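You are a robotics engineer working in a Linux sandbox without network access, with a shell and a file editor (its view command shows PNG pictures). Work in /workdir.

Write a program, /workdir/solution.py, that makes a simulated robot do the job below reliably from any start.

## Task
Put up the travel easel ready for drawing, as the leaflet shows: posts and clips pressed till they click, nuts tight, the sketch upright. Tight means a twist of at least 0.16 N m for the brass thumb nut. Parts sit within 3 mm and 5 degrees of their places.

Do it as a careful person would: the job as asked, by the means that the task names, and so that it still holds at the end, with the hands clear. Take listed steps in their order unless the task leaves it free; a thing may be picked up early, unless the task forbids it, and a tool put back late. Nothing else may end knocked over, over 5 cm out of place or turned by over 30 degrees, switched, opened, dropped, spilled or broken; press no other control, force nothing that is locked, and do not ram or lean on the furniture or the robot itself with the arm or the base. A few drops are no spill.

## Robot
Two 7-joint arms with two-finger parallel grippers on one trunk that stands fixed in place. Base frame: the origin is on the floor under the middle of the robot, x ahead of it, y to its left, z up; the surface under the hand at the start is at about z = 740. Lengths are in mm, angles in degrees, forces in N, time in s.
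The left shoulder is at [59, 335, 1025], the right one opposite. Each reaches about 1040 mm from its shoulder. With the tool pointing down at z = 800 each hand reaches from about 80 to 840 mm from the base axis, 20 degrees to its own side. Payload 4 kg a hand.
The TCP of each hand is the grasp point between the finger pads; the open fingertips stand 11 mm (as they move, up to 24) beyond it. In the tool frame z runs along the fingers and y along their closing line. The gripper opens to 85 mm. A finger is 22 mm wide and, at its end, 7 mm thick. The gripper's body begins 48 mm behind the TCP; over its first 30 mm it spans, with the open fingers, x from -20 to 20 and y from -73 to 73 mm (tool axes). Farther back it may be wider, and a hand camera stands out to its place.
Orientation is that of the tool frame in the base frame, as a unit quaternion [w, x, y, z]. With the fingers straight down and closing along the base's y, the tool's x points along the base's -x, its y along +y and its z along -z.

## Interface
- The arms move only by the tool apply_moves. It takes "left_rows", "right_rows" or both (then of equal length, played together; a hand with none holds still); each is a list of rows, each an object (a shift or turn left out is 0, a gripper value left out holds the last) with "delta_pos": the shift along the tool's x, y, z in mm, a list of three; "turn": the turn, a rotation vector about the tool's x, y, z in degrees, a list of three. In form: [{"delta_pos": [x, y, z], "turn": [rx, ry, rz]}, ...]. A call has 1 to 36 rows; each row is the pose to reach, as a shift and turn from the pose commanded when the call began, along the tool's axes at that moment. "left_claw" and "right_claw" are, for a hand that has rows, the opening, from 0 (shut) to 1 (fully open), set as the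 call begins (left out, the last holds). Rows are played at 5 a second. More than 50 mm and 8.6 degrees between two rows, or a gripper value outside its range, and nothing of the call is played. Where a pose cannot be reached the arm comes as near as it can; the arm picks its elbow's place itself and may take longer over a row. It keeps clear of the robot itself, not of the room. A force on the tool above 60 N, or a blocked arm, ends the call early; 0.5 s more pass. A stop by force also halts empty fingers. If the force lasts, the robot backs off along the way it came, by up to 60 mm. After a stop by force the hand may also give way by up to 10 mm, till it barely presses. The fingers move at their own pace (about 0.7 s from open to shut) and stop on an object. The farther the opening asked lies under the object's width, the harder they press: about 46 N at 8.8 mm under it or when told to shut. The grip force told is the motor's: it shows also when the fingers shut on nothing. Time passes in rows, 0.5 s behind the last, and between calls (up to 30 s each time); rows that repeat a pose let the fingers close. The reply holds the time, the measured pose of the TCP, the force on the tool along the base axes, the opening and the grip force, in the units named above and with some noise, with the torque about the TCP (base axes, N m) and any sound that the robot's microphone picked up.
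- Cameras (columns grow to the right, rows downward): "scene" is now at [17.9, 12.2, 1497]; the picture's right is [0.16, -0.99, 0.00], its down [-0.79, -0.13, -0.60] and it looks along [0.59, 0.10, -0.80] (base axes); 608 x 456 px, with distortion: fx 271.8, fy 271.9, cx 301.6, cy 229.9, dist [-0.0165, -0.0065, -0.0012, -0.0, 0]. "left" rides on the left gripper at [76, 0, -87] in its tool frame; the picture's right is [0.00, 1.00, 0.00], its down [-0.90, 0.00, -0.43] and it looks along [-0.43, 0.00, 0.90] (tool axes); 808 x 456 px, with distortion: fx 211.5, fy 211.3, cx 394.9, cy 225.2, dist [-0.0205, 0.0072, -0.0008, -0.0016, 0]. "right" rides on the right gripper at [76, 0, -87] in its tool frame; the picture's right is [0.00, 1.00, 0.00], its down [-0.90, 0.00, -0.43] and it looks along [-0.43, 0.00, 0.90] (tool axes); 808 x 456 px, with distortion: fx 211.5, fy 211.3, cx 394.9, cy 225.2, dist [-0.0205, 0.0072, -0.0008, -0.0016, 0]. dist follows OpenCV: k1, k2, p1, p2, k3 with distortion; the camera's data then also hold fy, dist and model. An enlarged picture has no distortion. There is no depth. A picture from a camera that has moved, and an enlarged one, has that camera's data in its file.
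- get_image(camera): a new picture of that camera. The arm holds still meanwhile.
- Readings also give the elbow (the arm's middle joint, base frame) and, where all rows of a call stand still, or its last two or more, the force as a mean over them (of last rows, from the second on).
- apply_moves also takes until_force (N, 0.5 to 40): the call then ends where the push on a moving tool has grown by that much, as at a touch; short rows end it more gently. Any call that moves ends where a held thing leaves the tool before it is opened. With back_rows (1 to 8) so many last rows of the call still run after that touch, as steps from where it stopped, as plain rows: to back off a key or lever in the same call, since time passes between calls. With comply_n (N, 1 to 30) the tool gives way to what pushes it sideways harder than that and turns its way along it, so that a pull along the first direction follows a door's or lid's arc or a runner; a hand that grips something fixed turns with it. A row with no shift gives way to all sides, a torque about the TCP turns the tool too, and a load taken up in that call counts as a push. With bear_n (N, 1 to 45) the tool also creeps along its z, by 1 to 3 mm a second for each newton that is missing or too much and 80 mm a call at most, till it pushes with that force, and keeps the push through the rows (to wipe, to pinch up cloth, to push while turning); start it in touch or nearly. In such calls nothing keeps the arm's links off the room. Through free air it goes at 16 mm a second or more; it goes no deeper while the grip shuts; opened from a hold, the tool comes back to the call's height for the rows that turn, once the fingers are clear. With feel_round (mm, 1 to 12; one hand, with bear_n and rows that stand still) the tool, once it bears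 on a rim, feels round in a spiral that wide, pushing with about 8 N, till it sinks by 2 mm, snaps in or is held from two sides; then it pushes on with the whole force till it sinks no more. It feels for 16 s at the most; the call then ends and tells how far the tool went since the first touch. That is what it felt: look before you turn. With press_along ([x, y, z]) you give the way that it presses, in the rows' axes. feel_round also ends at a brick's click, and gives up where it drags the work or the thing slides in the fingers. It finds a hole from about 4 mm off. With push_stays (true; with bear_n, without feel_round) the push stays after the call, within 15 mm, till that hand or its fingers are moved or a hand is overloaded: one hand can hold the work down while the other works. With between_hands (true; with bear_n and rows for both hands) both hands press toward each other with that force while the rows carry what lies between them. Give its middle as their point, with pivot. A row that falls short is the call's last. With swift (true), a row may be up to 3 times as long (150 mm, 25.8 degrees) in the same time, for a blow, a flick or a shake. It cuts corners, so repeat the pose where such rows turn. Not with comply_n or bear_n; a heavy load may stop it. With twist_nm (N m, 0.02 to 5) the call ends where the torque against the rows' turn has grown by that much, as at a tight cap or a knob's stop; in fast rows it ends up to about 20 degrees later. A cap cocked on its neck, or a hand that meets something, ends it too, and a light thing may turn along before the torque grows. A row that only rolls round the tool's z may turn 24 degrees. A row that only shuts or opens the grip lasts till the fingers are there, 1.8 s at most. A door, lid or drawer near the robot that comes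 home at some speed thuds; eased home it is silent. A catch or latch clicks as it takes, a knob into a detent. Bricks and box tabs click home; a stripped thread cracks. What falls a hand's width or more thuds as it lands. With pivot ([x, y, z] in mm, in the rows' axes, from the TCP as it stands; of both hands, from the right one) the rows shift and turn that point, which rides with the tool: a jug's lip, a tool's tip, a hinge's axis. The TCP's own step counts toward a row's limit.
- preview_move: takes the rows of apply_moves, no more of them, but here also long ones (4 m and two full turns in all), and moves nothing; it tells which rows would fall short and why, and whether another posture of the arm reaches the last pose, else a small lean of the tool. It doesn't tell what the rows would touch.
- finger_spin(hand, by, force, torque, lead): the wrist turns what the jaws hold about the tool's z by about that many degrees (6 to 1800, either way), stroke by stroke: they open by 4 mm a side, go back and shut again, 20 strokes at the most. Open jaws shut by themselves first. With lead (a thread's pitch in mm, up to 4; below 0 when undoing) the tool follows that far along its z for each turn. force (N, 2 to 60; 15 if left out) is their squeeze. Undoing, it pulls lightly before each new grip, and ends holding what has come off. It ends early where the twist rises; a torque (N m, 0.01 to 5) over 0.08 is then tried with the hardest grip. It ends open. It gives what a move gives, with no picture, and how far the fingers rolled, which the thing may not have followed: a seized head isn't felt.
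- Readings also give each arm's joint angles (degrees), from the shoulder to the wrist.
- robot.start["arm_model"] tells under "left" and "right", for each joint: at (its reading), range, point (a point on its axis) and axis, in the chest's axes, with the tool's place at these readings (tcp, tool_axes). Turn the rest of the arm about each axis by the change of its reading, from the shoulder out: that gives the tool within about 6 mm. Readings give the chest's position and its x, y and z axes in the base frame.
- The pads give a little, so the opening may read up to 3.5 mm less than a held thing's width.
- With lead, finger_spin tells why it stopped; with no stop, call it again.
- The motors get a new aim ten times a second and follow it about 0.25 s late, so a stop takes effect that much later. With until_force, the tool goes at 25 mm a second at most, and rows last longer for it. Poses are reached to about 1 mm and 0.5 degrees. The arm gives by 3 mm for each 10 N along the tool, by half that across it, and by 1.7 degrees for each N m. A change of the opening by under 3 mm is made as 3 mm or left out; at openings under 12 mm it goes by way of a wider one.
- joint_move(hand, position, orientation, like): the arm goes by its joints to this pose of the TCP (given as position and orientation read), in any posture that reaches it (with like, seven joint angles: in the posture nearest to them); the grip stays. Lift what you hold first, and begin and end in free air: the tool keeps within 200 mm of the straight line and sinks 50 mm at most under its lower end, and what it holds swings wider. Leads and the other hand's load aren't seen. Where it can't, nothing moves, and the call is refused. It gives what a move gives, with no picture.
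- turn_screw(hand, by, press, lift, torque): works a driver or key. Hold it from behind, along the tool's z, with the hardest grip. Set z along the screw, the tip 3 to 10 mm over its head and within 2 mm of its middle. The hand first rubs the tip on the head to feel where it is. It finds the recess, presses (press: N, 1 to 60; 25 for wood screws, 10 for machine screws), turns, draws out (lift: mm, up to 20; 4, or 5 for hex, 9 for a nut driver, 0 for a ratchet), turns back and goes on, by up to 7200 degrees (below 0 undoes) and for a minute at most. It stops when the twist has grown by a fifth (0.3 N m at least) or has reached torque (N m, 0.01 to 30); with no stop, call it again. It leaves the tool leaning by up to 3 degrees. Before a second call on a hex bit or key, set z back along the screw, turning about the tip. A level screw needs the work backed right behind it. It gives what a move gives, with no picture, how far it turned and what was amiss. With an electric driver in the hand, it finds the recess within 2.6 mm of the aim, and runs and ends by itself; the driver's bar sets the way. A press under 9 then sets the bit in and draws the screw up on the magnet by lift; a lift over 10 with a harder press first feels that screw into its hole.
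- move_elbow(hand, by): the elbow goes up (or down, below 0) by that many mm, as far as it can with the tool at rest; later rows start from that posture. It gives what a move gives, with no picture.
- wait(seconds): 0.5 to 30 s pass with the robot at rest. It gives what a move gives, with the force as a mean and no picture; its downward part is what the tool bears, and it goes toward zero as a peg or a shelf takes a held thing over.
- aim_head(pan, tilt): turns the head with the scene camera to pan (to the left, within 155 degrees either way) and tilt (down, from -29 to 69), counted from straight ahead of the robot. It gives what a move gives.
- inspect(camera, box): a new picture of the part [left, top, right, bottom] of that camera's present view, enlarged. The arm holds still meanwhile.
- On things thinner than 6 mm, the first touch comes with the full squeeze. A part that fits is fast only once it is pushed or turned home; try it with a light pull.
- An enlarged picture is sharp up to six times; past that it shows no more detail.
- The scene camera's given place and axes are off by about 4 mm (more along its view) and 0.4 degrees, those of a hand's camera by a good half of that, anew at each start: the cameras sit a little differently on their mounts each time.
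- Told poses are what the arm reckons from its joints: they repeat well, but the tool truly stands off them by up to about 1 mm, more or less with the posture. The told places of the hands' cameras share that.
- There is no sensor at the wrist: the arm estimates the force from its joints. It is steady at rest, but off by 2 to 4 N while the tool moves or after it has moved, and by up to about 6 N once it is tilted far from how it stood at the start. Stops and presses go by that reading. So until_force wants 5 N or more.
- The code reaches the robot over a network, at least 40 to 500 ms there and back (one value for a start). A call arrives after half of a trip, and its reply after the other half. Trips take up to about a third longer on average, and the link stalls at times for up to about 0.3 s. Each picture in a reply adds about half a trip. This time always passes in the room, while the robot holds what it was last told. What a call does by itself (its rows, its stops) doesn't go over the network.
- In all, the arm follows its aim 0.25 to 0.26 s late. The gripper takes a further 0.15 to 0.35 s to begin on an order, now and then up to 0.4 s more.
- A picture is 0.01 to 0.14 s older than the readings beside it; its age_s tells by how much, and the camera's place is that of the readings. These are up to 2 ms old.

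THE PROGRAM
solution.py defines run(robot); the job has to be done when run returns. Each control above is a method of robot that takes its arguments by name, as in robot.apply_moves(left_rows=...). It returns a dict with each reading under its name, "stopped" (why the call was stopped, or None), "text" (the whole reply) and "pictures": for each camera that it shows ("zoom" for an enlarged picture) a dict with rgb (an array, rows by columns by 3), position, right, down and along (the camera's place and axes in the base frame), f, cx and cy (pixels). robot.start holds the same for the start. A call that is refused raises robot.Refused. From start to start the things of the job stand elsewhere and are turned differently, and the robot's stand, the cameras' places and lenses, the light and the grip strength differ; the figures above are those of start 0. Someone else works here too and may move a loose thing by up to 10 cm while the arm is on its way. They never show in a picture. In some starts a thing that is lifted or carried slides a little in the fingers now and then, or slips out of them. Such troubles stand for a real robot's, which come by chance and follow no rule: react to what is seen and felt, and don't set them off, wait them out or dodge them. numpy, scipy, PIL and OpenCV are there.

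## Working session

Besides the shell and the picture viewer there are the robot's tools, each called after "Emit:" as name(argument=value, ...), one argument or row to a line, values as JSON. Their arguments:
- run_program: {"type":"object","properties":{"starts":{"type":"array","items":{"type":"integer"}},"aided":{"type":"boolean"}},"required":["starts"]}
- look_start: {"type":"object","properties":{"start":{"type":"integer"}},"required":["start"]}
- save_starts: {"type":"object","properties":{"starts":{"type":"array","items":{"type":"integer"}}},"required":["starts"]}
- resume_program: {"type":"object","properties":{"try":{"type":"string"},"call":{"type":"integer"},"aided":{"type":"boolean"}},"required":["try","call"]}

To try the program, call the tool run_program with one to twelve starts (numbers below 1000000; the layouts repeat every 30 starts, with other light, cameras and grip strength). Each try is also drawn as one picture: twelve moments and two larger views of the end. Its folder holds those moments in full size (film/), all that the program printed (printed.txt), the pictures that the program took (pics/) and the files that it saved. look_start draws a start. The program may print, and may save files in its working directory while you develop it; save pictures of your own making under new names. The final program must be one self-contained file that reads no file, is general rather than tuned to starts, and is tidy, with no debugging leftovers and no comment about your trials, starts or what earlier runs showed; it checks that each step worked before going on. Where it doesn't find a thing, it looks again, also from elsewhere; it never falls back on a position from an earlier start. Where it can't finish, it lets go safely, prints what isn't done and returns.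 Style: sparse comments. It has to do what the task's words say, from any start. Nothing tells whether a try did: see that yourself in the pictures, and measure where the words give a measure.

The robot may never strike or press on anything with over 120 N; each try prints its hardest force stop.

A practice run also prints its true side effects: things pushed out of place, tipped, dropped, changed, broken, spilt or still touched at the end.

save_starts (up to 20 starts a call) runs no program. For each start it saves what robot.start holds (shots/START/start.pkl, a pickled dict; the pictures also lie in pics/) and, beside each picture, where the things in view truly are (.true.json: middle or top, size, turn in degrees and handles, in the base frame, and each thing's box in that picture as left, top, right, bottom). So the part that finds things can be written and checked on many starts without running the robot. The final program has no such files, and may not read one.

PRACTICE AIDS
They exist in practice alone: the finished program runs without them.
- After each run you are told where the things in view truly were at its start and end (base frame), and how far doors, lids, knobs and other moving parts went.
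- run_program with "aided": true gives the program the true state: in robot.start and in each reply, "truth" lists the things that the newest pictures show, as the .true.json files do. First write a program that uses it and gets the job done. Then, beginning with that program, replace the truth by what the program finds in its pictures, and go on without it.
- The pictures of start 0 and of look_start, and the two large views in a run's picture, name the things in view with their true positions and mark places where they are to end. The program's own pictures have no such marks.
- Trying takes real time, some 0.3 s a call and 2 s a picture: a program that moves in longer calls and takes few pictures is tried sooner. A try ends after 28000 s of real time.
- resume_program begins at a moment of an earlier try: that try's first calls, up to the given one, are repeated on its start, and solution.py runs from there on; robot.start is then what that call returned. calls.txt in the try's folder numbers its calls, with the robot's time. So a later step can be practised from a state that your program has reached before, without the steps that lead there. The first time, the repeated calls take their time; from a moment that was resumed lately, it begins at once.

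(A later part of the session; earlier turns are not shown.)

```bash
cd /workdir/dev; cat h_job.py
```

```text
# ---------------------------------------------------------------- handling

class Worker:
    """Finds parts, takes them and sets them down."""

    def __init__(self, robot):
        self.rig = Rig(robot)
        self.hands = [Hand(self.rig, name) for name in ('left', 'right')]
        self.table = Table()
        self.easel = self.table.easel
        self.head_error, self.sightings = np.eye(4), []
        self.part, self.failed, self.tried = None, [], None

    def glide(self, hand, goal, width=None):
        """Goes to a pose over everything on the table; false if the arm would not follow."""
        around = Surroundings(self.table, hand.thing)
        floor = 180 if self.easel.pose is None else 0
        for path in itertools.islice(ways(hand, goal, around, max(width or 0, hand.width), floor), 0, 5, 2):
            if hand.reaches(path):
                hand.follow(path, width)
                return True
        return False

    def send_home(self, hand):
        home, width = (moved(hand.home, Z * 110), None) if hand.thing else (hand.home, 85)
        if hand.flipped or not self.glide(hand, home, width):
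            hand.line(hand.within_reach(moved(hand.pose, Z * max(home[2, 3] - hand.pose[2, 3], 1))), width)
            if not (hand.untangle(home) or self.glide(hand, home)):
                raise Trouble(f'the {hand.name} hand has no way back')
        if hand.drifted(25):
            hand.untangle(home)

    def travel(self, hand, goal, width=None):
        if not self.glide(hand, goal, width):
            self.send_home(hand)
            if not self.glide(hand, goal, width):
                raise Trouble(f'the {hand.name} hand has no way there')

    def park(self, but=None):
        for hand in self.hands:
            if apart(hand.pose, hand.home)[0] > 15 and (hand is not but or hand.drifted(50)):
                self.send_home(hand)

    def overview(self):
        self.park()
        self.rig.call('aim_head', pan=4, tilt=53)
        picture = stitch([self.rig.enlarge('scene', (u, v), 3) for v in (150, 295) for u in (108, 304, 500)])
        return View(picture, camera_pose(picture) @ self.head_error, self.rig.greys['scene'])

    def choices(self, tools, width, spare):
        """The tool poses that leave room round the hand, as (cost, hand, pose), the easiest first."""
        around = Surroundings(self.table, self.part)
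        options = [(cost, hand, T) for hand in self.hands for cost, T in zip(pose_cost(hand, tools, Z), tools)]
        for cost, hand, T in sorted(options, key=lambda option: option[0]):
            if np.isfinite(cost) and around.room(gripper(width), T) > spare:
                yield cost, hand, T

    def reach_for(self, tools, width, spare, hover=HOVER):
        """Takes the hand that suits best to just before one of the tool poses."""
        for _, hand, T in self.choices(np.array(tools), width, spare):
            self.park(but=hand)
            self.travel(hand, T @ shift(z=-hover), 85)
            return hand, T
        raise Trouble('neither hand reaches there')

    def hover(self, spot, distance=330):
        """Takes the hand that can best look down on a spot there."""
        tools = []
        for yaw, lean in itertools.product(yaws(12), (15, 30, 45)):
            T = yaw @ turn(Y, lean) @ DOWN
            eye = T @ MOUNT
            tools.append(moved(T, spot - eye[:3, 3] - distance * (eye[:3, 2] + 0.15 * eye[:3, 1])))
        return self.reach_for(tools, 85, 25, 0)[0]

    def correct_head(self, view, rough):
        """Finds how the head's camera sits from its sightings, and shifts what only it has seen."""
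        rays, points = map(np.array, zip(*self.sightings))
        told = view.place @ inv(self.head_error)

        def misses(error):
            seen = carry(inv(told @ pose(error[:3], error[3:])), points)
            return np.r_[np.cross(seen, rays).ravel() / 1.2, error / (4, 4, 6, 0.4, 0.4, 0.4)]

        error = least_squares(misses, np.zeros(6), loss='soft_l1').x
        self.head_error = pose(error[:3], error[3:])
        view.place = told @ self.head_error
        for thing in self.table.known():
            if thing in rough:
                ray, offset = view.place[:3, :3] @ rough[thing], view.place[:3, 3] - thing.middle
                thing.pose = moved(thing.pose, offset - ray * offset[2] / ray[2])

    def confirm(self, view, finds):
        """Looks from above at what the head has found; true if all of it is there."""
        rough, blanks = {thing: unit(carry(inv(view.place), thing.middle)) for thing in finds}, len(self.table.blanks)
        while things := [thing for thing in self.table.known() if thing in rough and thing.kind not in FITTINGS]:
            near = np.array([thing.middle for thing in things if np.linalg.norm(thing.middle - things[0].middle) < 240])
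            spot = (near.min(0) + near.max(0) + 2 * things[0].middle) / 4
            try:
                hand = self.hover(spot)
            except Trouble:
                del rough[things[0]]
                continue
            close = hand.look(spot + square(150, 0))
            for thing in things:
                if thing.pose is not None and (thing is things[0] or self.table.shows(close, thing)):
                    ray = rough.pop(thing)
                    if not self.table.measure(thing, hand.look(thing.corners(40)) if thing.upset else close):
                        self.table.find(thing.carrier or thing, close, np.add.outer(spot[:2], (-170, 170)))
                    elif not thing.upset:
                        self.sightings.append((ray, thing.middle))
                        self.correct_head(view, rough)
        return len(self.table.blanks) == blanks

    def survey(self):
        """Looks from the head for what has moved or is missing."""
        view = self.overview()
        self.table.review(view)
        for _ in range(3):
            known = self.table.known()
            self.table.find_lost(view)
            if self.confirm(view, self.table.known(*known)):
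                break

    def find_lost(self, kind=None):
        """Finds what is missing, if need be by searching from above."""
        self.survey()
        spots = [carry(thing.last, thing.shape.middle)[:2] for thing in self.table.lacks() if thing.last is not None]
        for spot in spots + list(itertools.product((660, 360), (-420, -140, 140, 420))):
            if self.table.lacks():
                with contextlib.suppress(Trouble):
                    view = self.hover(np.r_[spot, TABLE]).look(np.r_[spot, TABLE] + square(150, 0))
                    self.table.find_lost(view, np.add.outer(spot, (-170, 170)))
        for thing in self.table.lacks(kind or 'base'):
            raise Trouble(f'the {thing.kind} is not to be seen')

    def take_stock(self):
        for hand in self.hands:
            if not (hand.calibrate() or hand.calibrate()):
                hand.mount = MOUNT
        self.find_lost()

    def stops(self, thing, seat, spacing):
        """Where a thing may be set down: its seat, a free socket, or the table."""
        E = self.easel.pose
        stops = [(E @ seat.release @ same, E[:3, :3] @ seat.out * (seat.depth + GAP), 0, seat.turned(same))
                 for same in SAME.get(seat.kind, [np.eye(4)])]
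        if 'post' in seat.kind:
            for socket in self.free_sockets(thing):
                for yaw in yaws(4):
                    loose = Seat(None, seat.kind, socket.place @ yaw @ shift(z=3), socket.depth - 3)
                    stops.append((E @ loose.place, Z * (loose.depth + GAP), 2.5, loose))
        rests = [rest for rest in thing.shape.rests
                 if steady(thing.kind, rest) or thing.upset and angle(rest[2, :3], thing.pose[2, :3]) < 3]
        spots = self.table.free_spots(thing.shape.radius, spacing, 50000 // spacing ** 2)
        for spot, yaw, rest in itertools.product(spots, yaws(12), rests):
            stops.append((shift(*spot) @ yaw @ rest, Z * GAP, 3.5, None))
        return stops

    def free_sockets(self, thing):
        taken = [place for _, place in self.table.members[1:]]
        taken += [inv(self.easel.pose) @ other.pose for other in self.table.known(thing, self.easel)]
        return [seat for seat in POSTS if all(apart(seat.place, place)[0] > 20 for place in taken)]

    def plan(self, things, seat):
        """The best plan for any of the things; the table is searched more closely for room if need be."""
        for spacing in (70, 35):
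            plan = min((Plan(self.hands, self.table, thing, self.stops(thing, seat, spacing), self.failed)
                        for thing in things), key=lambda plan: plan.cost)
            if plan.legs:
                break
        return plan

    def bring(self, seat, chosen=None):
        """Takes a part in a grip that suits its seat; gives the hand and the seat, turned to suit the grip."""
        for _ in range(10):
            plan = self.plan([chosen] if chosen else [thing for thing in self.table.known() if thing.kind == seat.kind], seat)
            chosen = plan.thing
            if not plan.legs:
                if chosen.upset or lies(chosen.shape, chosen.pose):
                    self.drag(chosen)
                self.table.forget(chosen)
                raise Trouble(f'the {seat.kind} could not be gripped where it lay')
            start, stop, hand, grip = plan.legs[0]
            hand = self.hands[hand]
            self.tried = hand, plan.grips.poses[grip]
            if not self.take(hand, chosen, plan.stops[start][0], plan.grips.poses[grip], plan.grips.widths[grip]):
                continue
            T, _, toll, target = plan.stops[stop]
            if toll == 0:
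                return hand, target
            if target:
                self.insert(hand, target)
            else:
                self.lay_down(hand, T)
            self.let_go(hand, lying=target is None)
        raise Trouble(f'the {seat.kind} does not keep still')

    def drag(self, thing):
        """Presses on a part with the shut fingers and draws it into the open, or over from its side."""
        around, cloud, options = Surroundings(self.table, thing), thing.cloud(), []
        top = cloud[np.argmax(cloud[:, 2] - 0.3 * np.linalg.norm((cloud - thing.middle)[:, :2], axis=1))]
        for way in (yaw[:3, 0] * length for yaw in yaws(16) for length in (30, 70)):
            gaps = [gap(thing.shape, moved(thing.pose, way * t), around.all) for t in np.linspace(0, 1, 9)]
            if min(gaps) > min(gaps[0], 3) - 1:
                astray = np.linalg.norm((top + way)[:2] - (480, 0))
                options.append((0.15 * astray + 20 * unit(way) @ thing.pose[:3, 2] - gaps[-1], way))
        tools = np.array([shift(*top + 5 * Z) @ yaw @ turn(Y, lean) @ DOWN @ shift(z=-fingertip(0))
                          for yaw in yaws(12) for lean in (0, -15, 15, -30, 30)])
        options.sort(key=lambda option: option[0])
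        for (_, way), (_, hand, T) in itertools.product(options, self.choices(tools, 0, 1)):
            path = np.array([moved(T, way * t - 5 * Z) for t in (0, 0.5, 1)])
            if np.isfinite(pose_cost(hand, path, Z)).all() and min(around.room(gripper(0), at) for at in path) > 2:
                self.park(but=hand)
                self.travel(hand, T @ shift(z=-HOVER), 0)
                hand.line(T @ shift(z=-8))
                hand.feel(moved(T, -8 * Z), 6)
                hand.press(-Z, 7)
                hand.move(blend(hand.pose, moved(hand.pose, way), 4), until_force=11)
                thing.pose = moved(thing.pose, way)
                return hand.withdraw()

    def take(self, hand, thing, planned, grip, width):
        """Looks at a thing once more and lifts it; false if it lies otherwise than was planned for."""
        self.park(but=hand)
        self.travel(hand, planned @ grip @ shift(z=-HOVER), 85)
        if not self.table.measure(thing, hand.look(thing.corners(16))):
            raise Trouble(f'the {thing.kind} is not where it was')
        found = likest(thing.kind, thing.pose, planned)
        T, around = found @ grip, Surroundings(self.table, thing)
        if max(apart(found, planned)) > 12 or np.isinf(around.grip_cost(T, width) + hand.strain(T)):
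            return False
        hand.line(T @ shift(z=-32), width + SPARE, step=12)
        deeper = 3 if thing.kind == 'pencil' and thing.upset else 0
        if hand.feel(T @ shift(z=deeper), 9) < 2.5 + deeper:
            hand.jaws(width - 4 if thing.kind in GENTLE else 0)
        if abs(hand.width - width + 1) > 3.5:
            hand.jaws(max(hand.width, width) + SPARE)
            hand.withdraw()
            self.table.forget(thing)
            raise Trouble(f'the {thing.kind} did not come between the fingers')
        hand.thing, hand.held = thing, inv(hand.pose) @ found
        hand.held[1, 3] -= carry(hand.held, grip[:3, 3])[1]
        thing.last, thing.pose, thing.carrier = found, None, None
        hand.line(hand.within_reach(moved(hand.pose, Z * 35)), step=9)
        return True

    def measure_load(self, hand, view):
        """Finds how the part sits in the hand; false if the view does not show it."""
        thing, tool = hand.thing, hand.pose
        fit = wide_fit(thing.shape, tool @ hand.held, view, self.table.others(),
                       (1.2, 0.4, 1.2, 0.4, 0.8, 0.4), (9, 0, 9, 0, 15, 0), tool)
        if fit.support > 0.5:
            hand.held = inv(tool) @ fit.pose
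        return fit.support > PLAIN.get(thing.kind, 0.5)

    def measure_easel(self, view, near, loads=()):
        easel = self.easel
        fit = wide_fit(easel.shape, laid(SHAPES['base'], easel.pose), view, self.table.others(easel) + list(loads),
                       (3, 3, 0.6, 0.2, 0.2, 0.5), (12, 12, 0, 0, 0, 2), shift(*near))
        if fit.support < 0.5:
            self.table.forget(easel)
            raise Trouble('the easel is not where it was')
        easel.pose = fit.pose

    def aim(self, hand, seat):
        """Measures the part in the hand and the easel beside it; gives the tool's pose that seats the part."""
        thing, home = hand.thing, self.easel.pose @ seat.release
        corners = np.vstack([carry(T, thing.shape.corners) for T in (home, hand.pose @ hand.held)])
        view = hand.look((corners[:, None] + box((-25, 25), (-25, 25), (0,))).reshape(-1, 3))
        if not self.measure_load(hand, view) and not self.failed:
            raise Trouble(f'the {thing.kind} is not in the hand as it was taken')
        self.measure_easel(view, home[:3, 3], [(thing.shape, hand.pose @ hand.held)])
        return self.easel.pose @ seat.release @ inv(hand.held)

    def offer(self, hand, seat):
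        """Holds the part just off its seat; gives the tool's pose that seats it, and the way out."""
        tool, out = self.easel.pose @ seat.release @ inv(hand.held), self.easel.pose[:3, :3] @ seat.out
        for _ in range(3):
            above = moved(tool, out * (seat.depth + GAP))
            if max(apart(hand.pose, above)) > 25:
                self.travel(hand, above)
            else:
                hand.line(above)
            tool = self.aim(hand, seat)
            if max(apart(moved(tool, out * (seat.depth + GAP)), hand.pose)) < 4:
                break
        return tool, out

    def insert(self, hand, seat):
        """Guides the part into its seat. It never feels round on a stud's tip, which would tip the arms."""
        past = 2 if seat.name else 0
        for nudge in (0 * X, Y, -Y, X, -X):
            tool, out = self.offer(hand, seat)
            tool = moved(tool, (self.easel.pose @ seat.place)[:3, :3] @ nudge * 1.2)
            hand.line(moved(tool, out * (seat.depth + 4)))
            left = hand.feel(moved(tool, -out * past), 8, slow=10) - past
            on_stud = seat.kind in ('ledge', 'nut') and left > seat.depth - 4
            if left > SEATED and not on_stud and seat.kind not in SHEETS:
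                left -= hand.press(-out, 9, feel_round=4)
                hand.press(-out, 1.5)
            if left < (8 if seat.kind in SHEETS else SEATED):
                return
            hand.line(moved(hand.pose, out * (seat.depth + 5 - left)), step=6)
        raise Trouble(f'the {seat.kind} does not go in')

    def lay_down(self, hand, T, height=GAP):
        thing = hand.thing
        self.travel(hand, moved(T, Z * height) @ inv(hand.held))
        self.measure_load(hand, hand.look(carry(hand.pose @ hand.held, thing.shape.corners * 1.6)))
        hand.line(moved(T, Z * (height - 6)) @ inv(hand.held))
        hand.feel(moved(T, -Z * 1.5) @ inv(hand.held), 6)

    def let_go(self, hand, lying=False):
        thing, T = hand.thing, hand.pose @ hand.held
        hand.jaws(hand.width + SPARE)
        thing.pose, hand.thing = laid(thing.shape, T) if lying else T, None
        thing.upset &= lying
        hand.withdraw()

    def empty_hands(self):
        """Puts back what a hand still holds."""
        for hand in self.hands:
            if hand.thing and hand.width < 3:
                hand.thing = None
            if hand.thing:
                self.lay_down(hand, hand.thing.last, 35)
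                self.let_go(hand, lies(hand.thing.shape, hand.thing.last))
                self.part = None
```

```bash
cd /workdir/dev; cat f_table.py g_plan.py
```

```text
# ---------------------------------------------------------------- what is on the table

KIT = ('base', 'leaflet', 'rack', 'holder', 'cradle', 'ledge', 'rail', 'arm', 'arm', 'bottle', 'eraser',
       'nut', 'nut', 'short post', 'short post', 'clip', 'clip')
FITTINGS = ('leaflet', 'rack', 'holder', 'cradle')
GENTLE, ROUND, SHEETS = ('eraser', 'bottle'), ('nut', 'bottle'), ('board', 'pad')
PLAIN = {'clip': 0.8}
AREA = ((170, 900), (-660, 740))
LEVEL = (5, 5, 0.05, 0.05, 0.05, 5)
NEARLY_LEVEL = (5, 5, 0.6, 0.25, 0.25, 5)
ROUGH = (6, 6, 4, 0.5, 0.5, 6)
STOWED = (5, 5, 0.5, 1.5, 1.5, 5)
LOOSE = (5, 5, 5, 6, 6, 6)
ODDS = {NEARLY_LEVEL: 1.0, STOWED: 0.9, LOOSE: 0.8}


class Thing:
    """A thing is upset if it may lie any way up: after a fall, or once it was not where it had been."""

    def __init__(self, kind, carrier=None, slot=None):
        self.kind, self.shape = kind, SHAPES[kind]
        self.carrier, self.slot = carrier, slot
        self.pose = self.last = None
        self.upset = False

    @property
    def middle(self):
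        return carry(self.pose, self.shape.middle)

    def corners(self, margin=0):
        return carry(self.pose, self.shape.corners + margin * unit(self.shape.corners - self.shape.middle))

    def cloud(self):
        return carry(self.pose, self.shape.skin(int(np.clip(self.shape.radius / 30, 3, 8)))[:, :3])


def laid(shape, T):
    """The pose nearest to T in which the shape rests on the table."""
    rest = max(shape.rests, key=lambda rest: rest[2, :3] @ T[2, :3])
    middle = shift(*carry(T, shape.middle))
    T = middle @ pose(rotvec=swing(T[:3, :3] @ rest[2, :3], Z)) @ inv(middle) @ T
    return moved(T, -Z * headroom(shape, T))


def lies(shape, T):
    return max(apart(laid(shape, T), T)) < 1.5


def usual_rest(kind):
    """How a thing of this kind is laid out."""
    T = {'short post': turn(Y, 90), 'clip': UPRIGHT}.get(kind)
    return np.eye(4) if T is None else moved(T, -Z * carry(T, SHAPES[kind].corners)[:, 2].min())


@functools.cache
def distinct_rests(kind):
    """The ways in which a part can lie, with only one of those that look the same."""
    rests, twins = [], TWINS.get(kind, [np.eye(4)])
    for T in sorted(SHAPES[kind].rests, key=lambda T: -T[2, 2].round(1) - 0.01 * T[2, 0]):
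        low = carry(T, SHAPES[kind].corners)[:, 2].max() < 130
        if low and all(angle(T[2, :3], (rest @ twin)[2, :3]) > 20 for rest in rests for twin in twins):
            rests.append(T)
    return rests


def likest(kind, T, wanted):
    """Of the poses in which a part looks as it does at T, the nearest to a wanted one."""
    if kind in ROUND:
        return frame(T[:3, 3], wanted[:3, 1], T[:3, 2])
    return min((T @ twin for twin in TWINS.get(kind, [np.eye(4)])), key=lambda T: apart(T, wanted)[1])


def propped(shape, T, eye, cloud):
    """The pose in which a shape that is seen at T comes to rest on the table and on a cloud of points."""
    relief = np.full((512, 512), TABLE)
    np.maximum.at(relief, tuple((cloud[:, :2] // 4).astype(int).T), cloud[:, 2])
    relief = cv2.morphologyEx(relief, cv2.MORPH_CLOSE, np.ones((3, 3)))
    middle, skin = carry(T, shape.middle), shape.skin(4)[:, :3] - shape.middle
    tilts = Rotation.from_rotvec(box(range(-12, 13, 2), range(-12, 13, 2), (0,)), degrees=True)
    T = T.copy()
    for _ in range(4):
        options = tilts.as_matrix() @ T[:3, :3]
        points = skin[::len(skin) // 1500 + 1] @ options.transpose(0, 2, 1)
        under = relief[tuple(np.moveaxis((points[..., :2] + middle[:2]) // 4, 2, 0).astype(int))]
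        heights = (under - points[..., 2]).max(1)
        best = np.argmin(heights + tilts.magnitude())
        middle = eye + (middle - eye) * (heights[best] - eye[2]) / (middle[2] - eye[2])
        T[:3, :3], T[:3, 3] = options[best], middle - options[best] @ shape.middle
    return T


def wide_fit(shape, T, view, others, give, spans=None, axes=None, reach=3.0):
    """The fit from T, or a clearly better one from farther round it."""
    if axes is None:
        axes = frame(carry(T, shape.middle), T[:3, np.abs(T[2, :3]).argmin()], Z)
    best, around = Fit(shape, T, view, others, give, axes, reach), T
    for turning in (1, 0) if spans else ():
        if best.support < 0.9:
            for start in sweep(view, shape, around, [(s, at, 0.6) for s, at in others],
                               np.multiply(spans, np.repeat([1, turning], 3)), around @ inv(T) @ axes, 2 + turning):
                fit = Fit(shape, start, view, others, give, start @ inv(T) @ axes, 2)
                best = fit if fit.score > best.score + 0.03 else best
        around = best.pose
    return best


def best_fit(kind, shape, T, view, others, give=LEVEL, spans=None, reach=3.0):
    """The best of the fits from T and from the poses that look much like it."""
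    middle, lying = shift(*shape.middle), kind in GRIPS and lies(shape, T)
    starts = [T @ middle @ alike @ inv(middle) for alike in ALIKE.get(kind, [np.eye(4)])]
    fits = [wide_fit(shape, laid(shape, T) if lying else T, view, others, give, spans, reach=reach) for T in starts]
    return max(fits, key=lambda fit: fit.score + 0.01 * (fit is fits[0]))


class Table:
    """The easel, the parts that are still loose and the things that they stand in."""

    def __init__(self):
        self.things = []
        for kind in KIT:
            thing = Thing(kind)
            self.things += [thing] + [Thing(rider, thing, slot) for rider, slot in RIDERS.get(kind, ())]
        self.easel = self.things[0]
        self.members = [(self.easel.shape, np.eye(4))]
        self.seen_spots, self.blanks = [], []

    def known(self, *but):
        return [thing for thing in self.things if thing.pose is not None and thing not in but]

    def others(self, *but):
        return [(thing.shape, thing.pose) for thing in self.known(*but)]

    def cloud(self, *but):
        return np.vstack([thing.cloud() for thing in self.known(*but)])

    def attach(self, thing, place):
        self.things.remove(thing)
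        self.members.append((thing.shape, place))
        self.easel.shape = Shape.union(self.members)

    def riders(self, thing):
        return [rider for rider in self.things if rider.carrier is thing]

    def forget(self, thing):
        thing = thing.carrier or thing
        thing.upset = thing.kind in GRIPS
        for member in [thing] + self.riders(thing):
            if member.pose is not None:
                member.last, member.pose = member.pose, None

    def clear(self, thing, T):
        """Whether a thing at T would be outside of all the others."""
        return all(gap(thing.shape, T, other.cloud()) > -min(3, thing.shape.size.min() / 4)
                   and gap(other.shape, other.pose, carry(T, [thing.shape.middle])) > 0 for other in self.known(thing))

    def blank(self, thing, T):
        """Whether the head was wrong before about such a thing at T."""
        return any(kind == thing.kind and np.linalg.norm(spot - carry(T, thing.shape.middle)) < 20
                   for kind, spot in self.blanks)

    def search(self, thing, shape, view, area, rests, piled=False):
        """Fits of a thing's shape among what the others leave unexplained, the likeliest last."""
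        others, part = self.others(thing), thing.kind in GRIPS
        least = 0.4 if area is AREA else 0.7
        tints, headings = unexplained(view, others, piled), (-130, -50) if thing.kind == 'leaflet' else (0, 360)
        found = sorted((item for rest in rests for item in Search(view, tints, shape, rest).best(area, headings)
                        if item[0] > 0.3), key=lambda item: -item[0])
        if piled:
            cloud = self.cloud(thing)
            found = [(score, propped(shape, T, view.place[:3, 3], cloud)) for score, T in found[:14]]
        found = [(score, T) for score, T in found if not (area is AREA and self.blank(thing, T))
                 and (not lies(shape, T) if piled else not part or self.clear(thing, T))]
        fits, give = [], LOOSE if piled else LEVEL if part else ROUGH
        for score, T in found[:10]:
            if area is not AREA or not fits or score > fits[-1][0] - 0.75:
                spans = (8, 8, 0, 0, 0, 12) if thing.upset and score > found[0][0] - 0.1 else None
                fit = best_fit(thing.kind, shape, T, view, others, give, spans, 3 + shape.radius / 40)
                if fit.support > least and fit.score > 0.28 and (score + fit.score > 0.88 or fit.support > 0.75):
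                    fits = sorted(fits + [(score + fit.score, fit)], key=lambda item: item[0])
        return [fit for _, fit in fits]

    def find(self, thing, view, area=AREA, any_way=False):
        """Looks for a thing, with what rides in it, where it last was and then all over the area."""
        riders, shape, part, fits = self.riders(thing), thing.shape, thing.kind in GRIPS, []
        if riders:
            shape = Shape.union([(shape, np.eye(4))] + [(rider.shape, rider.slot) for rider in riders])
        if thing.last is not None and not any_way and not (area is AREA and self.blank(thing, thing.last)):
            fit = wide_fit(shape, thing.last, view, self.others(), LEVEL if part else ROUGH, (8, 8, 0, 0, 0, 5))
            if fit.good and fit.score > 0.28 and (area is AREA or fit.support > 0.7):
                fits = [fit]
        for piled in (False, True)[:1 + any_way]:
            rests = distinct_rests(thing.kind) if any_way else [usual_rest(thing.kind)]
            fits = fits or self.search(thing, shape, view, area, rests, piled)
        if fits:
            T = fits[-1].pose
            thing.pose = T if part else frame(np.r_[T[:2, 3], TABLE], np.cross(Z, T[:3, 0]), Z)
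            thing.upset |= any_way
            self.seen_spots += [] if thing.upset else [thing.middle[:2]]
            for rider in riders:
                rider.pose = thing.pose @ rider.slot
            for rider in riders:
                rider.pose = best_fit(rider.kind, rider.shape, rider.pose, view, self.others(rider), reach=2).pose

    def shows(self, view, thing):
        points = carry(thing.pose, thing.shape.edges[::10, :3])
        return view.seen(points, [(shape, T, 1) for shape, T in self.others(thing)]).mean() > 0.6

    def measure(self, thing, view):
        """Fits a thing in a close view; forgets it and gives false if it is not there."""
        shape, others = thing.shape, self.others(thing, thing.carrier)
        starts = [(thing.pose, NEARLY_LEVEL if thing is self.easel or lies(shape, thing.pose) else STOWED)]
        if thing.upset and not lies(shape, thing.pose):
            T = propped(shape, thing.pose, view.place[:3, 3], self.cloud(thing))
            starts += [(thing.pose, LOOSE), (T, NEARLY_LEVEL if lies(shape, T) else STOWED)]
        spans = (21, 21, 0, 0, 0, 2 if thing is self.easel else 10)
        fits = [(best_fit(thing.kind, shape, T, view, others, give, spans), give) for T, give in starts]
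        if thing.upset:
            area, rests = np.add.outer(thing.middle[:2], (-50, 50)), distinct_rests(thing.kind)
            fits += [(rival, NEARLY_LEVEL) for rival in self.search(thing, shape, view, area, rests)]
            rests = [moved(rest, Z * headroom(shape, thing.pose)) for rest in rests]
            fits += [(rival, LOOSE) for rival in self.search(thing, shape, view, area, rests, True)]
        fit, give = max(fits, key=lambda item: item[0].evidence * item[0].good * item[0].tint ** 0.5 * ODDS[item[1]])
        if fit.good:
            thing.pose = laid(shape, fit.pose) if give is NEARLY_LEVEL else fit.pose
        else:
            self.blanks.append((thing.kind, thing.middle))
            self.forget(thing)
        return fit.good

    def review(self, view):
        """Forgets the things that the view shows to be gone."""
        for thing in self.known():
            if thing.pose is not None and thing.kind not in FITTINGS and self.shows(view, thing):
                fit = Fit(thing.shape, thing.pose, view, self.others(thing), LEVEL, reach=3)
                if fit.score < 0.28 or fit.support < 0.4:
                    self.forget(thing)

    def find_lost(self, view, area=AREA):
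        for any_way in (False, True):
            for thing in self.things:
                if thing.pose is None and thing.carrier is None and (thing.kind in GRIPS or not any_way):
                    self.find(thing, view, area, any_way)

    def lacks(self, kind=None):
        """The things that have not been found: all of them, or those needed to fit a part of this kind."""
        lost = [thing for thing in self.things if thing.pose is None]
        at_hand = any(thing.kind == kind for thing in self.known())
        return [thing for thing in lost if kind is None or thing is self.easel or thing.kind == kind and not at_hand]

    def free_spots(self, radius, spacing, count):
        """Spots with room round them between the things, spread over the table's middle."""
        cloud = cKDTree(self.cloud()[::5, :2])
        hull = ConvexHull(self.seen_spots).equations
        spots = box(range(260, 720, 15), range(-380, 400, 15), (TABLE,))
        spots = spots[(spots[:, :2] @ hull[:, :2].T + hull[:, 2]).max(1) < 0]
        room = cloud.query(spots[:, :2])[0]
        merit = np.minimum(room, radius + 50) - 0.1 * np.hypot(spots[:, 0] - 450, spots[:, 1])
        chosen = []
        for k in np.argsort(-merit):
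            if room[k] > 25 and len(chosen) < count and all(np.linalg.norm(spots[k] - spot) > spacing for spot in chosen):
                chosen.append(spots[k])
        return chosen


# ---------------------------------------------------------------- choosing grips and ways

GAP, SEATED = 14.0, 2.8


class Seat:
    """A place for a part on the easel.

    The part goes in by depth, against the direction out, and is let go at the pose release.
    Where the hand has more to do after that, it must also reach its grip on the pose sequel.
    """

    def __init__(self, name, kind, place, depth, out=None, release=None, sequel=None):
        self.name, self.kind, self.place, self.depth, self.sequel = name, kind, place, depth, sequel
        self.out = place[:3, 2] if out is None else out
        self.release = place if release is None else release

    def turned(self, T):
        return Seat(self.name, self.kind, self.place @ T, self.depth, self.out, self.release @ T, self.sequel)


POSTS = [Seat(f'the {side} {kind}', kind, shift(x, y, DECK), 16)
         for kind, y in (('tall post', POST_Y), ('short post', -POST_Y))
         for side, x in (('left', -POST_X), ('right', POST_X))]


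def steady(kind, rest):
    """Whether a part may be left lying so between two grips."""
    up = rest[2, :3]
    if 'post' in kind:
        return abs(up[2]) < 0.5
    if kind == 'clip':
        return abs(up[0]) < 0.5 and up[1] > -0.5
    return up[2] > 0.99 and kind not in SHEETS or kind == 'nut' and up[0] > 0.94


class Surroundings:
    """The room that a hand has while it handles a thing."""

    def __init__(self, table, thing=None):
        sure = [other for other in table.known(thing) if other is table.easel or thing and other is thing.carrier]
        self.sure, self.rough = (np.vstack([np.zeros((1, 3))] + [other.cloud() for other in group])
                                 for group in (sure, table.known(thing, *sure)))
        self.all = np.vstack([self.sure, self.rough])

    def room(self, shape, T):
        return min(gap(shape, T, self.all), headroom(shape, T))

    def grip_cost(self, T, width):
        """What it costs to close on something at T; infinite where the hand would hit something."""
        shape = gripper(round(width + SPARE))
        T = T @ shift(z=fingertip(width) - fingertip(width + SPARE))
        if headroom(shape, T) < 1.2 or gap(shape, T, self.sure) < 0.8:
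            return np.inf
        near = min(gap(shape, T, self.rough), self.room(gripper(85), T @ shift(z=-HOVER)))
        return np.inf if near < 1.5 else 5 * ramp(near, 10, 1.5) ** 2


def pose_cost(hand, T, lift):
    """What the arm's reach and the camera's view cost at tool poses, hovering and lifted too."""
    lifted = T.copy()
    lifted[..., :3, 3] += lift
    strain = np.maximum.reduce([hand.strain(T), hand.strain(T @ shift(z=-HOVER)), hand.strain(lifted)])
    tilt, slant = angle(T[..., :3, 2], -Z), angle(T[..., :3, :3] @ MOUNT[:3, 2], -Z)
    return np.where(tilt > 66, np.inf, strain + (tilt / 55) ** 2 + 2.5 * ramp(slant, 45, 80) ** 2)


class Plan:
    """The cheapest chain of grips that takes a thing to a goal, set down on the way if need be.

    Stops are (pose, lift, toll, seat); the starts have an infinite toll, the goals have none. Room is
    checked only for the grips that a chain uses, and the search is repeated till a whole chain has passed.
    """

    def __init__(self, hands, table, thing, stops, failed):
        self.thing, self.grips = thing, GRIPS[thing.kind]
        self.around = Surroundings(table, thing)
        twins = TWINS[thing.kind] if thing.upset and thing.kind in TWINS else [np.eye(4)]
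        self.stops = [(thing.pose @ twin, Z * 35, np.inf, None) for twin in twins] + stops
        self.tolls = np.array([toll for _, _, toll, _ in self.stops])
        self.costs = np.full((len(self.stops), len(hands), len(self.grips.poses)), np.inf, np.float32)
        sights = inv(self.grips.poses @ MOUNT)[:, 1:3] @ np.c_[thing.shape.corners, np.ones(len(thing.shape.corners))].T
        for costs, (T, lift, toll, seat) in zip(self.costs, self.stops):
            tools = T @ self.grips.poses
            free = headroom(gripper(round(self.grips.widths.max())), tools) > 1.2
            free &= ~self.grips.makeshift | (seat is None)
            if thing.kind == 'nut' and toll == 0:
                free &= self.grips.leans == 0
            for k, hand in enumerate(hands):
                costs[k, free] = pose_cost(hand, tools[free], lift)
                if seat and seat.sequel is not None:
                    costs[k] += hand.strain(table.easel.pose @ seat.sequel @ self.grips.poses)
        for hand, grip in failed:
            self.costs[:, hands.index(hand)] += 1.5 * (np.abs(self.grips.poses - grip)[:, :3, :3].max((1, 2)) < 0.1)
        self.costs += self.grips.costs / 2 + 0.8 * (sights.sum(1).min(1) < 0)
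        self.checked = set()
        self.cost, self.legs = self.cheapest()
        while not all([self.passes(stop, grip) for *ends, _, grip in self.legs for stop in ends]):
            self.cost, self.legs = self.cheapest()

    def cheapest(self):
        costs = self.costs.reshape(len(self.stops), -1)
        to_go, rounds = np.where(self.tolls == 0, 0, np.inf), []
        for _ in range(4):
            setting = costs + np.float32(to_go + self.tolls)[:, None]
            taking = costs + setting.min(0)
            rounds.append((taking, setting))
            to_go = np.where(self.tolls == 0, 0, taking.min(1))
        stop, legs = to_go[np.isinf(self.tolls)].argmin(), []
        cost = to_go[stop]
        while self.tolls[stop] > 0 and np.isfinite(cost):
            taking, setting = rounds.pop()
            option = taking[stop].argmin()
            legs.append((stop, setting[:, option].argmin(), *divmod(option, len(self.grips.poses))))
            stop = legs[-1][1]
        return cost, legs

    def room_cost(self, stop, grip):
        return self.around.grip_cost(self.stops[stop][0] @ self.grips.poses[grip], self.grips.widths[grip])

    def passes(self, stop, grip):
        """Whether a grip has all the room it wants; if not, the stop's grips are costed for room, once."""
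        T, _, toll, seat = self.stops[stop]
        if seat is None and np.isfinite(toll) and gap(self.thing.shape, T, self.around.all) < 20:
            self.costs[stop] = np.inf
        elif stop in self.checked or self.room_cost(stop, grip) == 0:
            return True
        self.checked.add(stop)
        for other in np.flatnonzero(np.isfinite(self.costs[stop]).any(0)):
            self.costs[stop, :, other] += self.room_cost(stop, other)
        return False


def ways(hand, goal, around, width, floor):
    """Paths to a goal that keep the hand and its load clear and above a floor, the lowest first."""
    start, shapes = hand.pose, [(gripper(round(width)), np.eye(4))]
    if hand.thing:
        shapes.append((hand.thing.shape, hand.held))
    for level in np.arange(min(start[2, 3], goal[2, 3]), 1200, 22):
        up, over = (hand.within_reach(moved(T, Z * max(level - T[2, 3], 0))) for T in (start, goal))
        options = []
        for laps in (0, 1, -1):
            across = [hand.within_reach(T, 14) for T in blend(up, over, 40, laps=laps)[:-1]] + [over]
            rolls = np.unwrap(hand.posture(np.array([start] + across))[3], period=360)
            rolls += 360 * round((hand.reading('joint angles')[6] - rolls[0]) / 360)
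            options.append((abs(rolls[-1]), across))
        across = min(options, key=lambda option: option[0])[1]
        checks = [T for A, B in zip([up] + across, across) for T in blend(A, B, 22, 5)]
        if all(headroom(shape, T @ held) > floor and around.room(shape, T @ held) > 18
               for T in checks for shape, held in shapes):
            yield [T for A, B in zip([start, up] + across, [up] + across + [goal]) for T in blend(A, B, 42, 8.3)
                   if max(apart(A, B)) > 0.3] + [goal]
```

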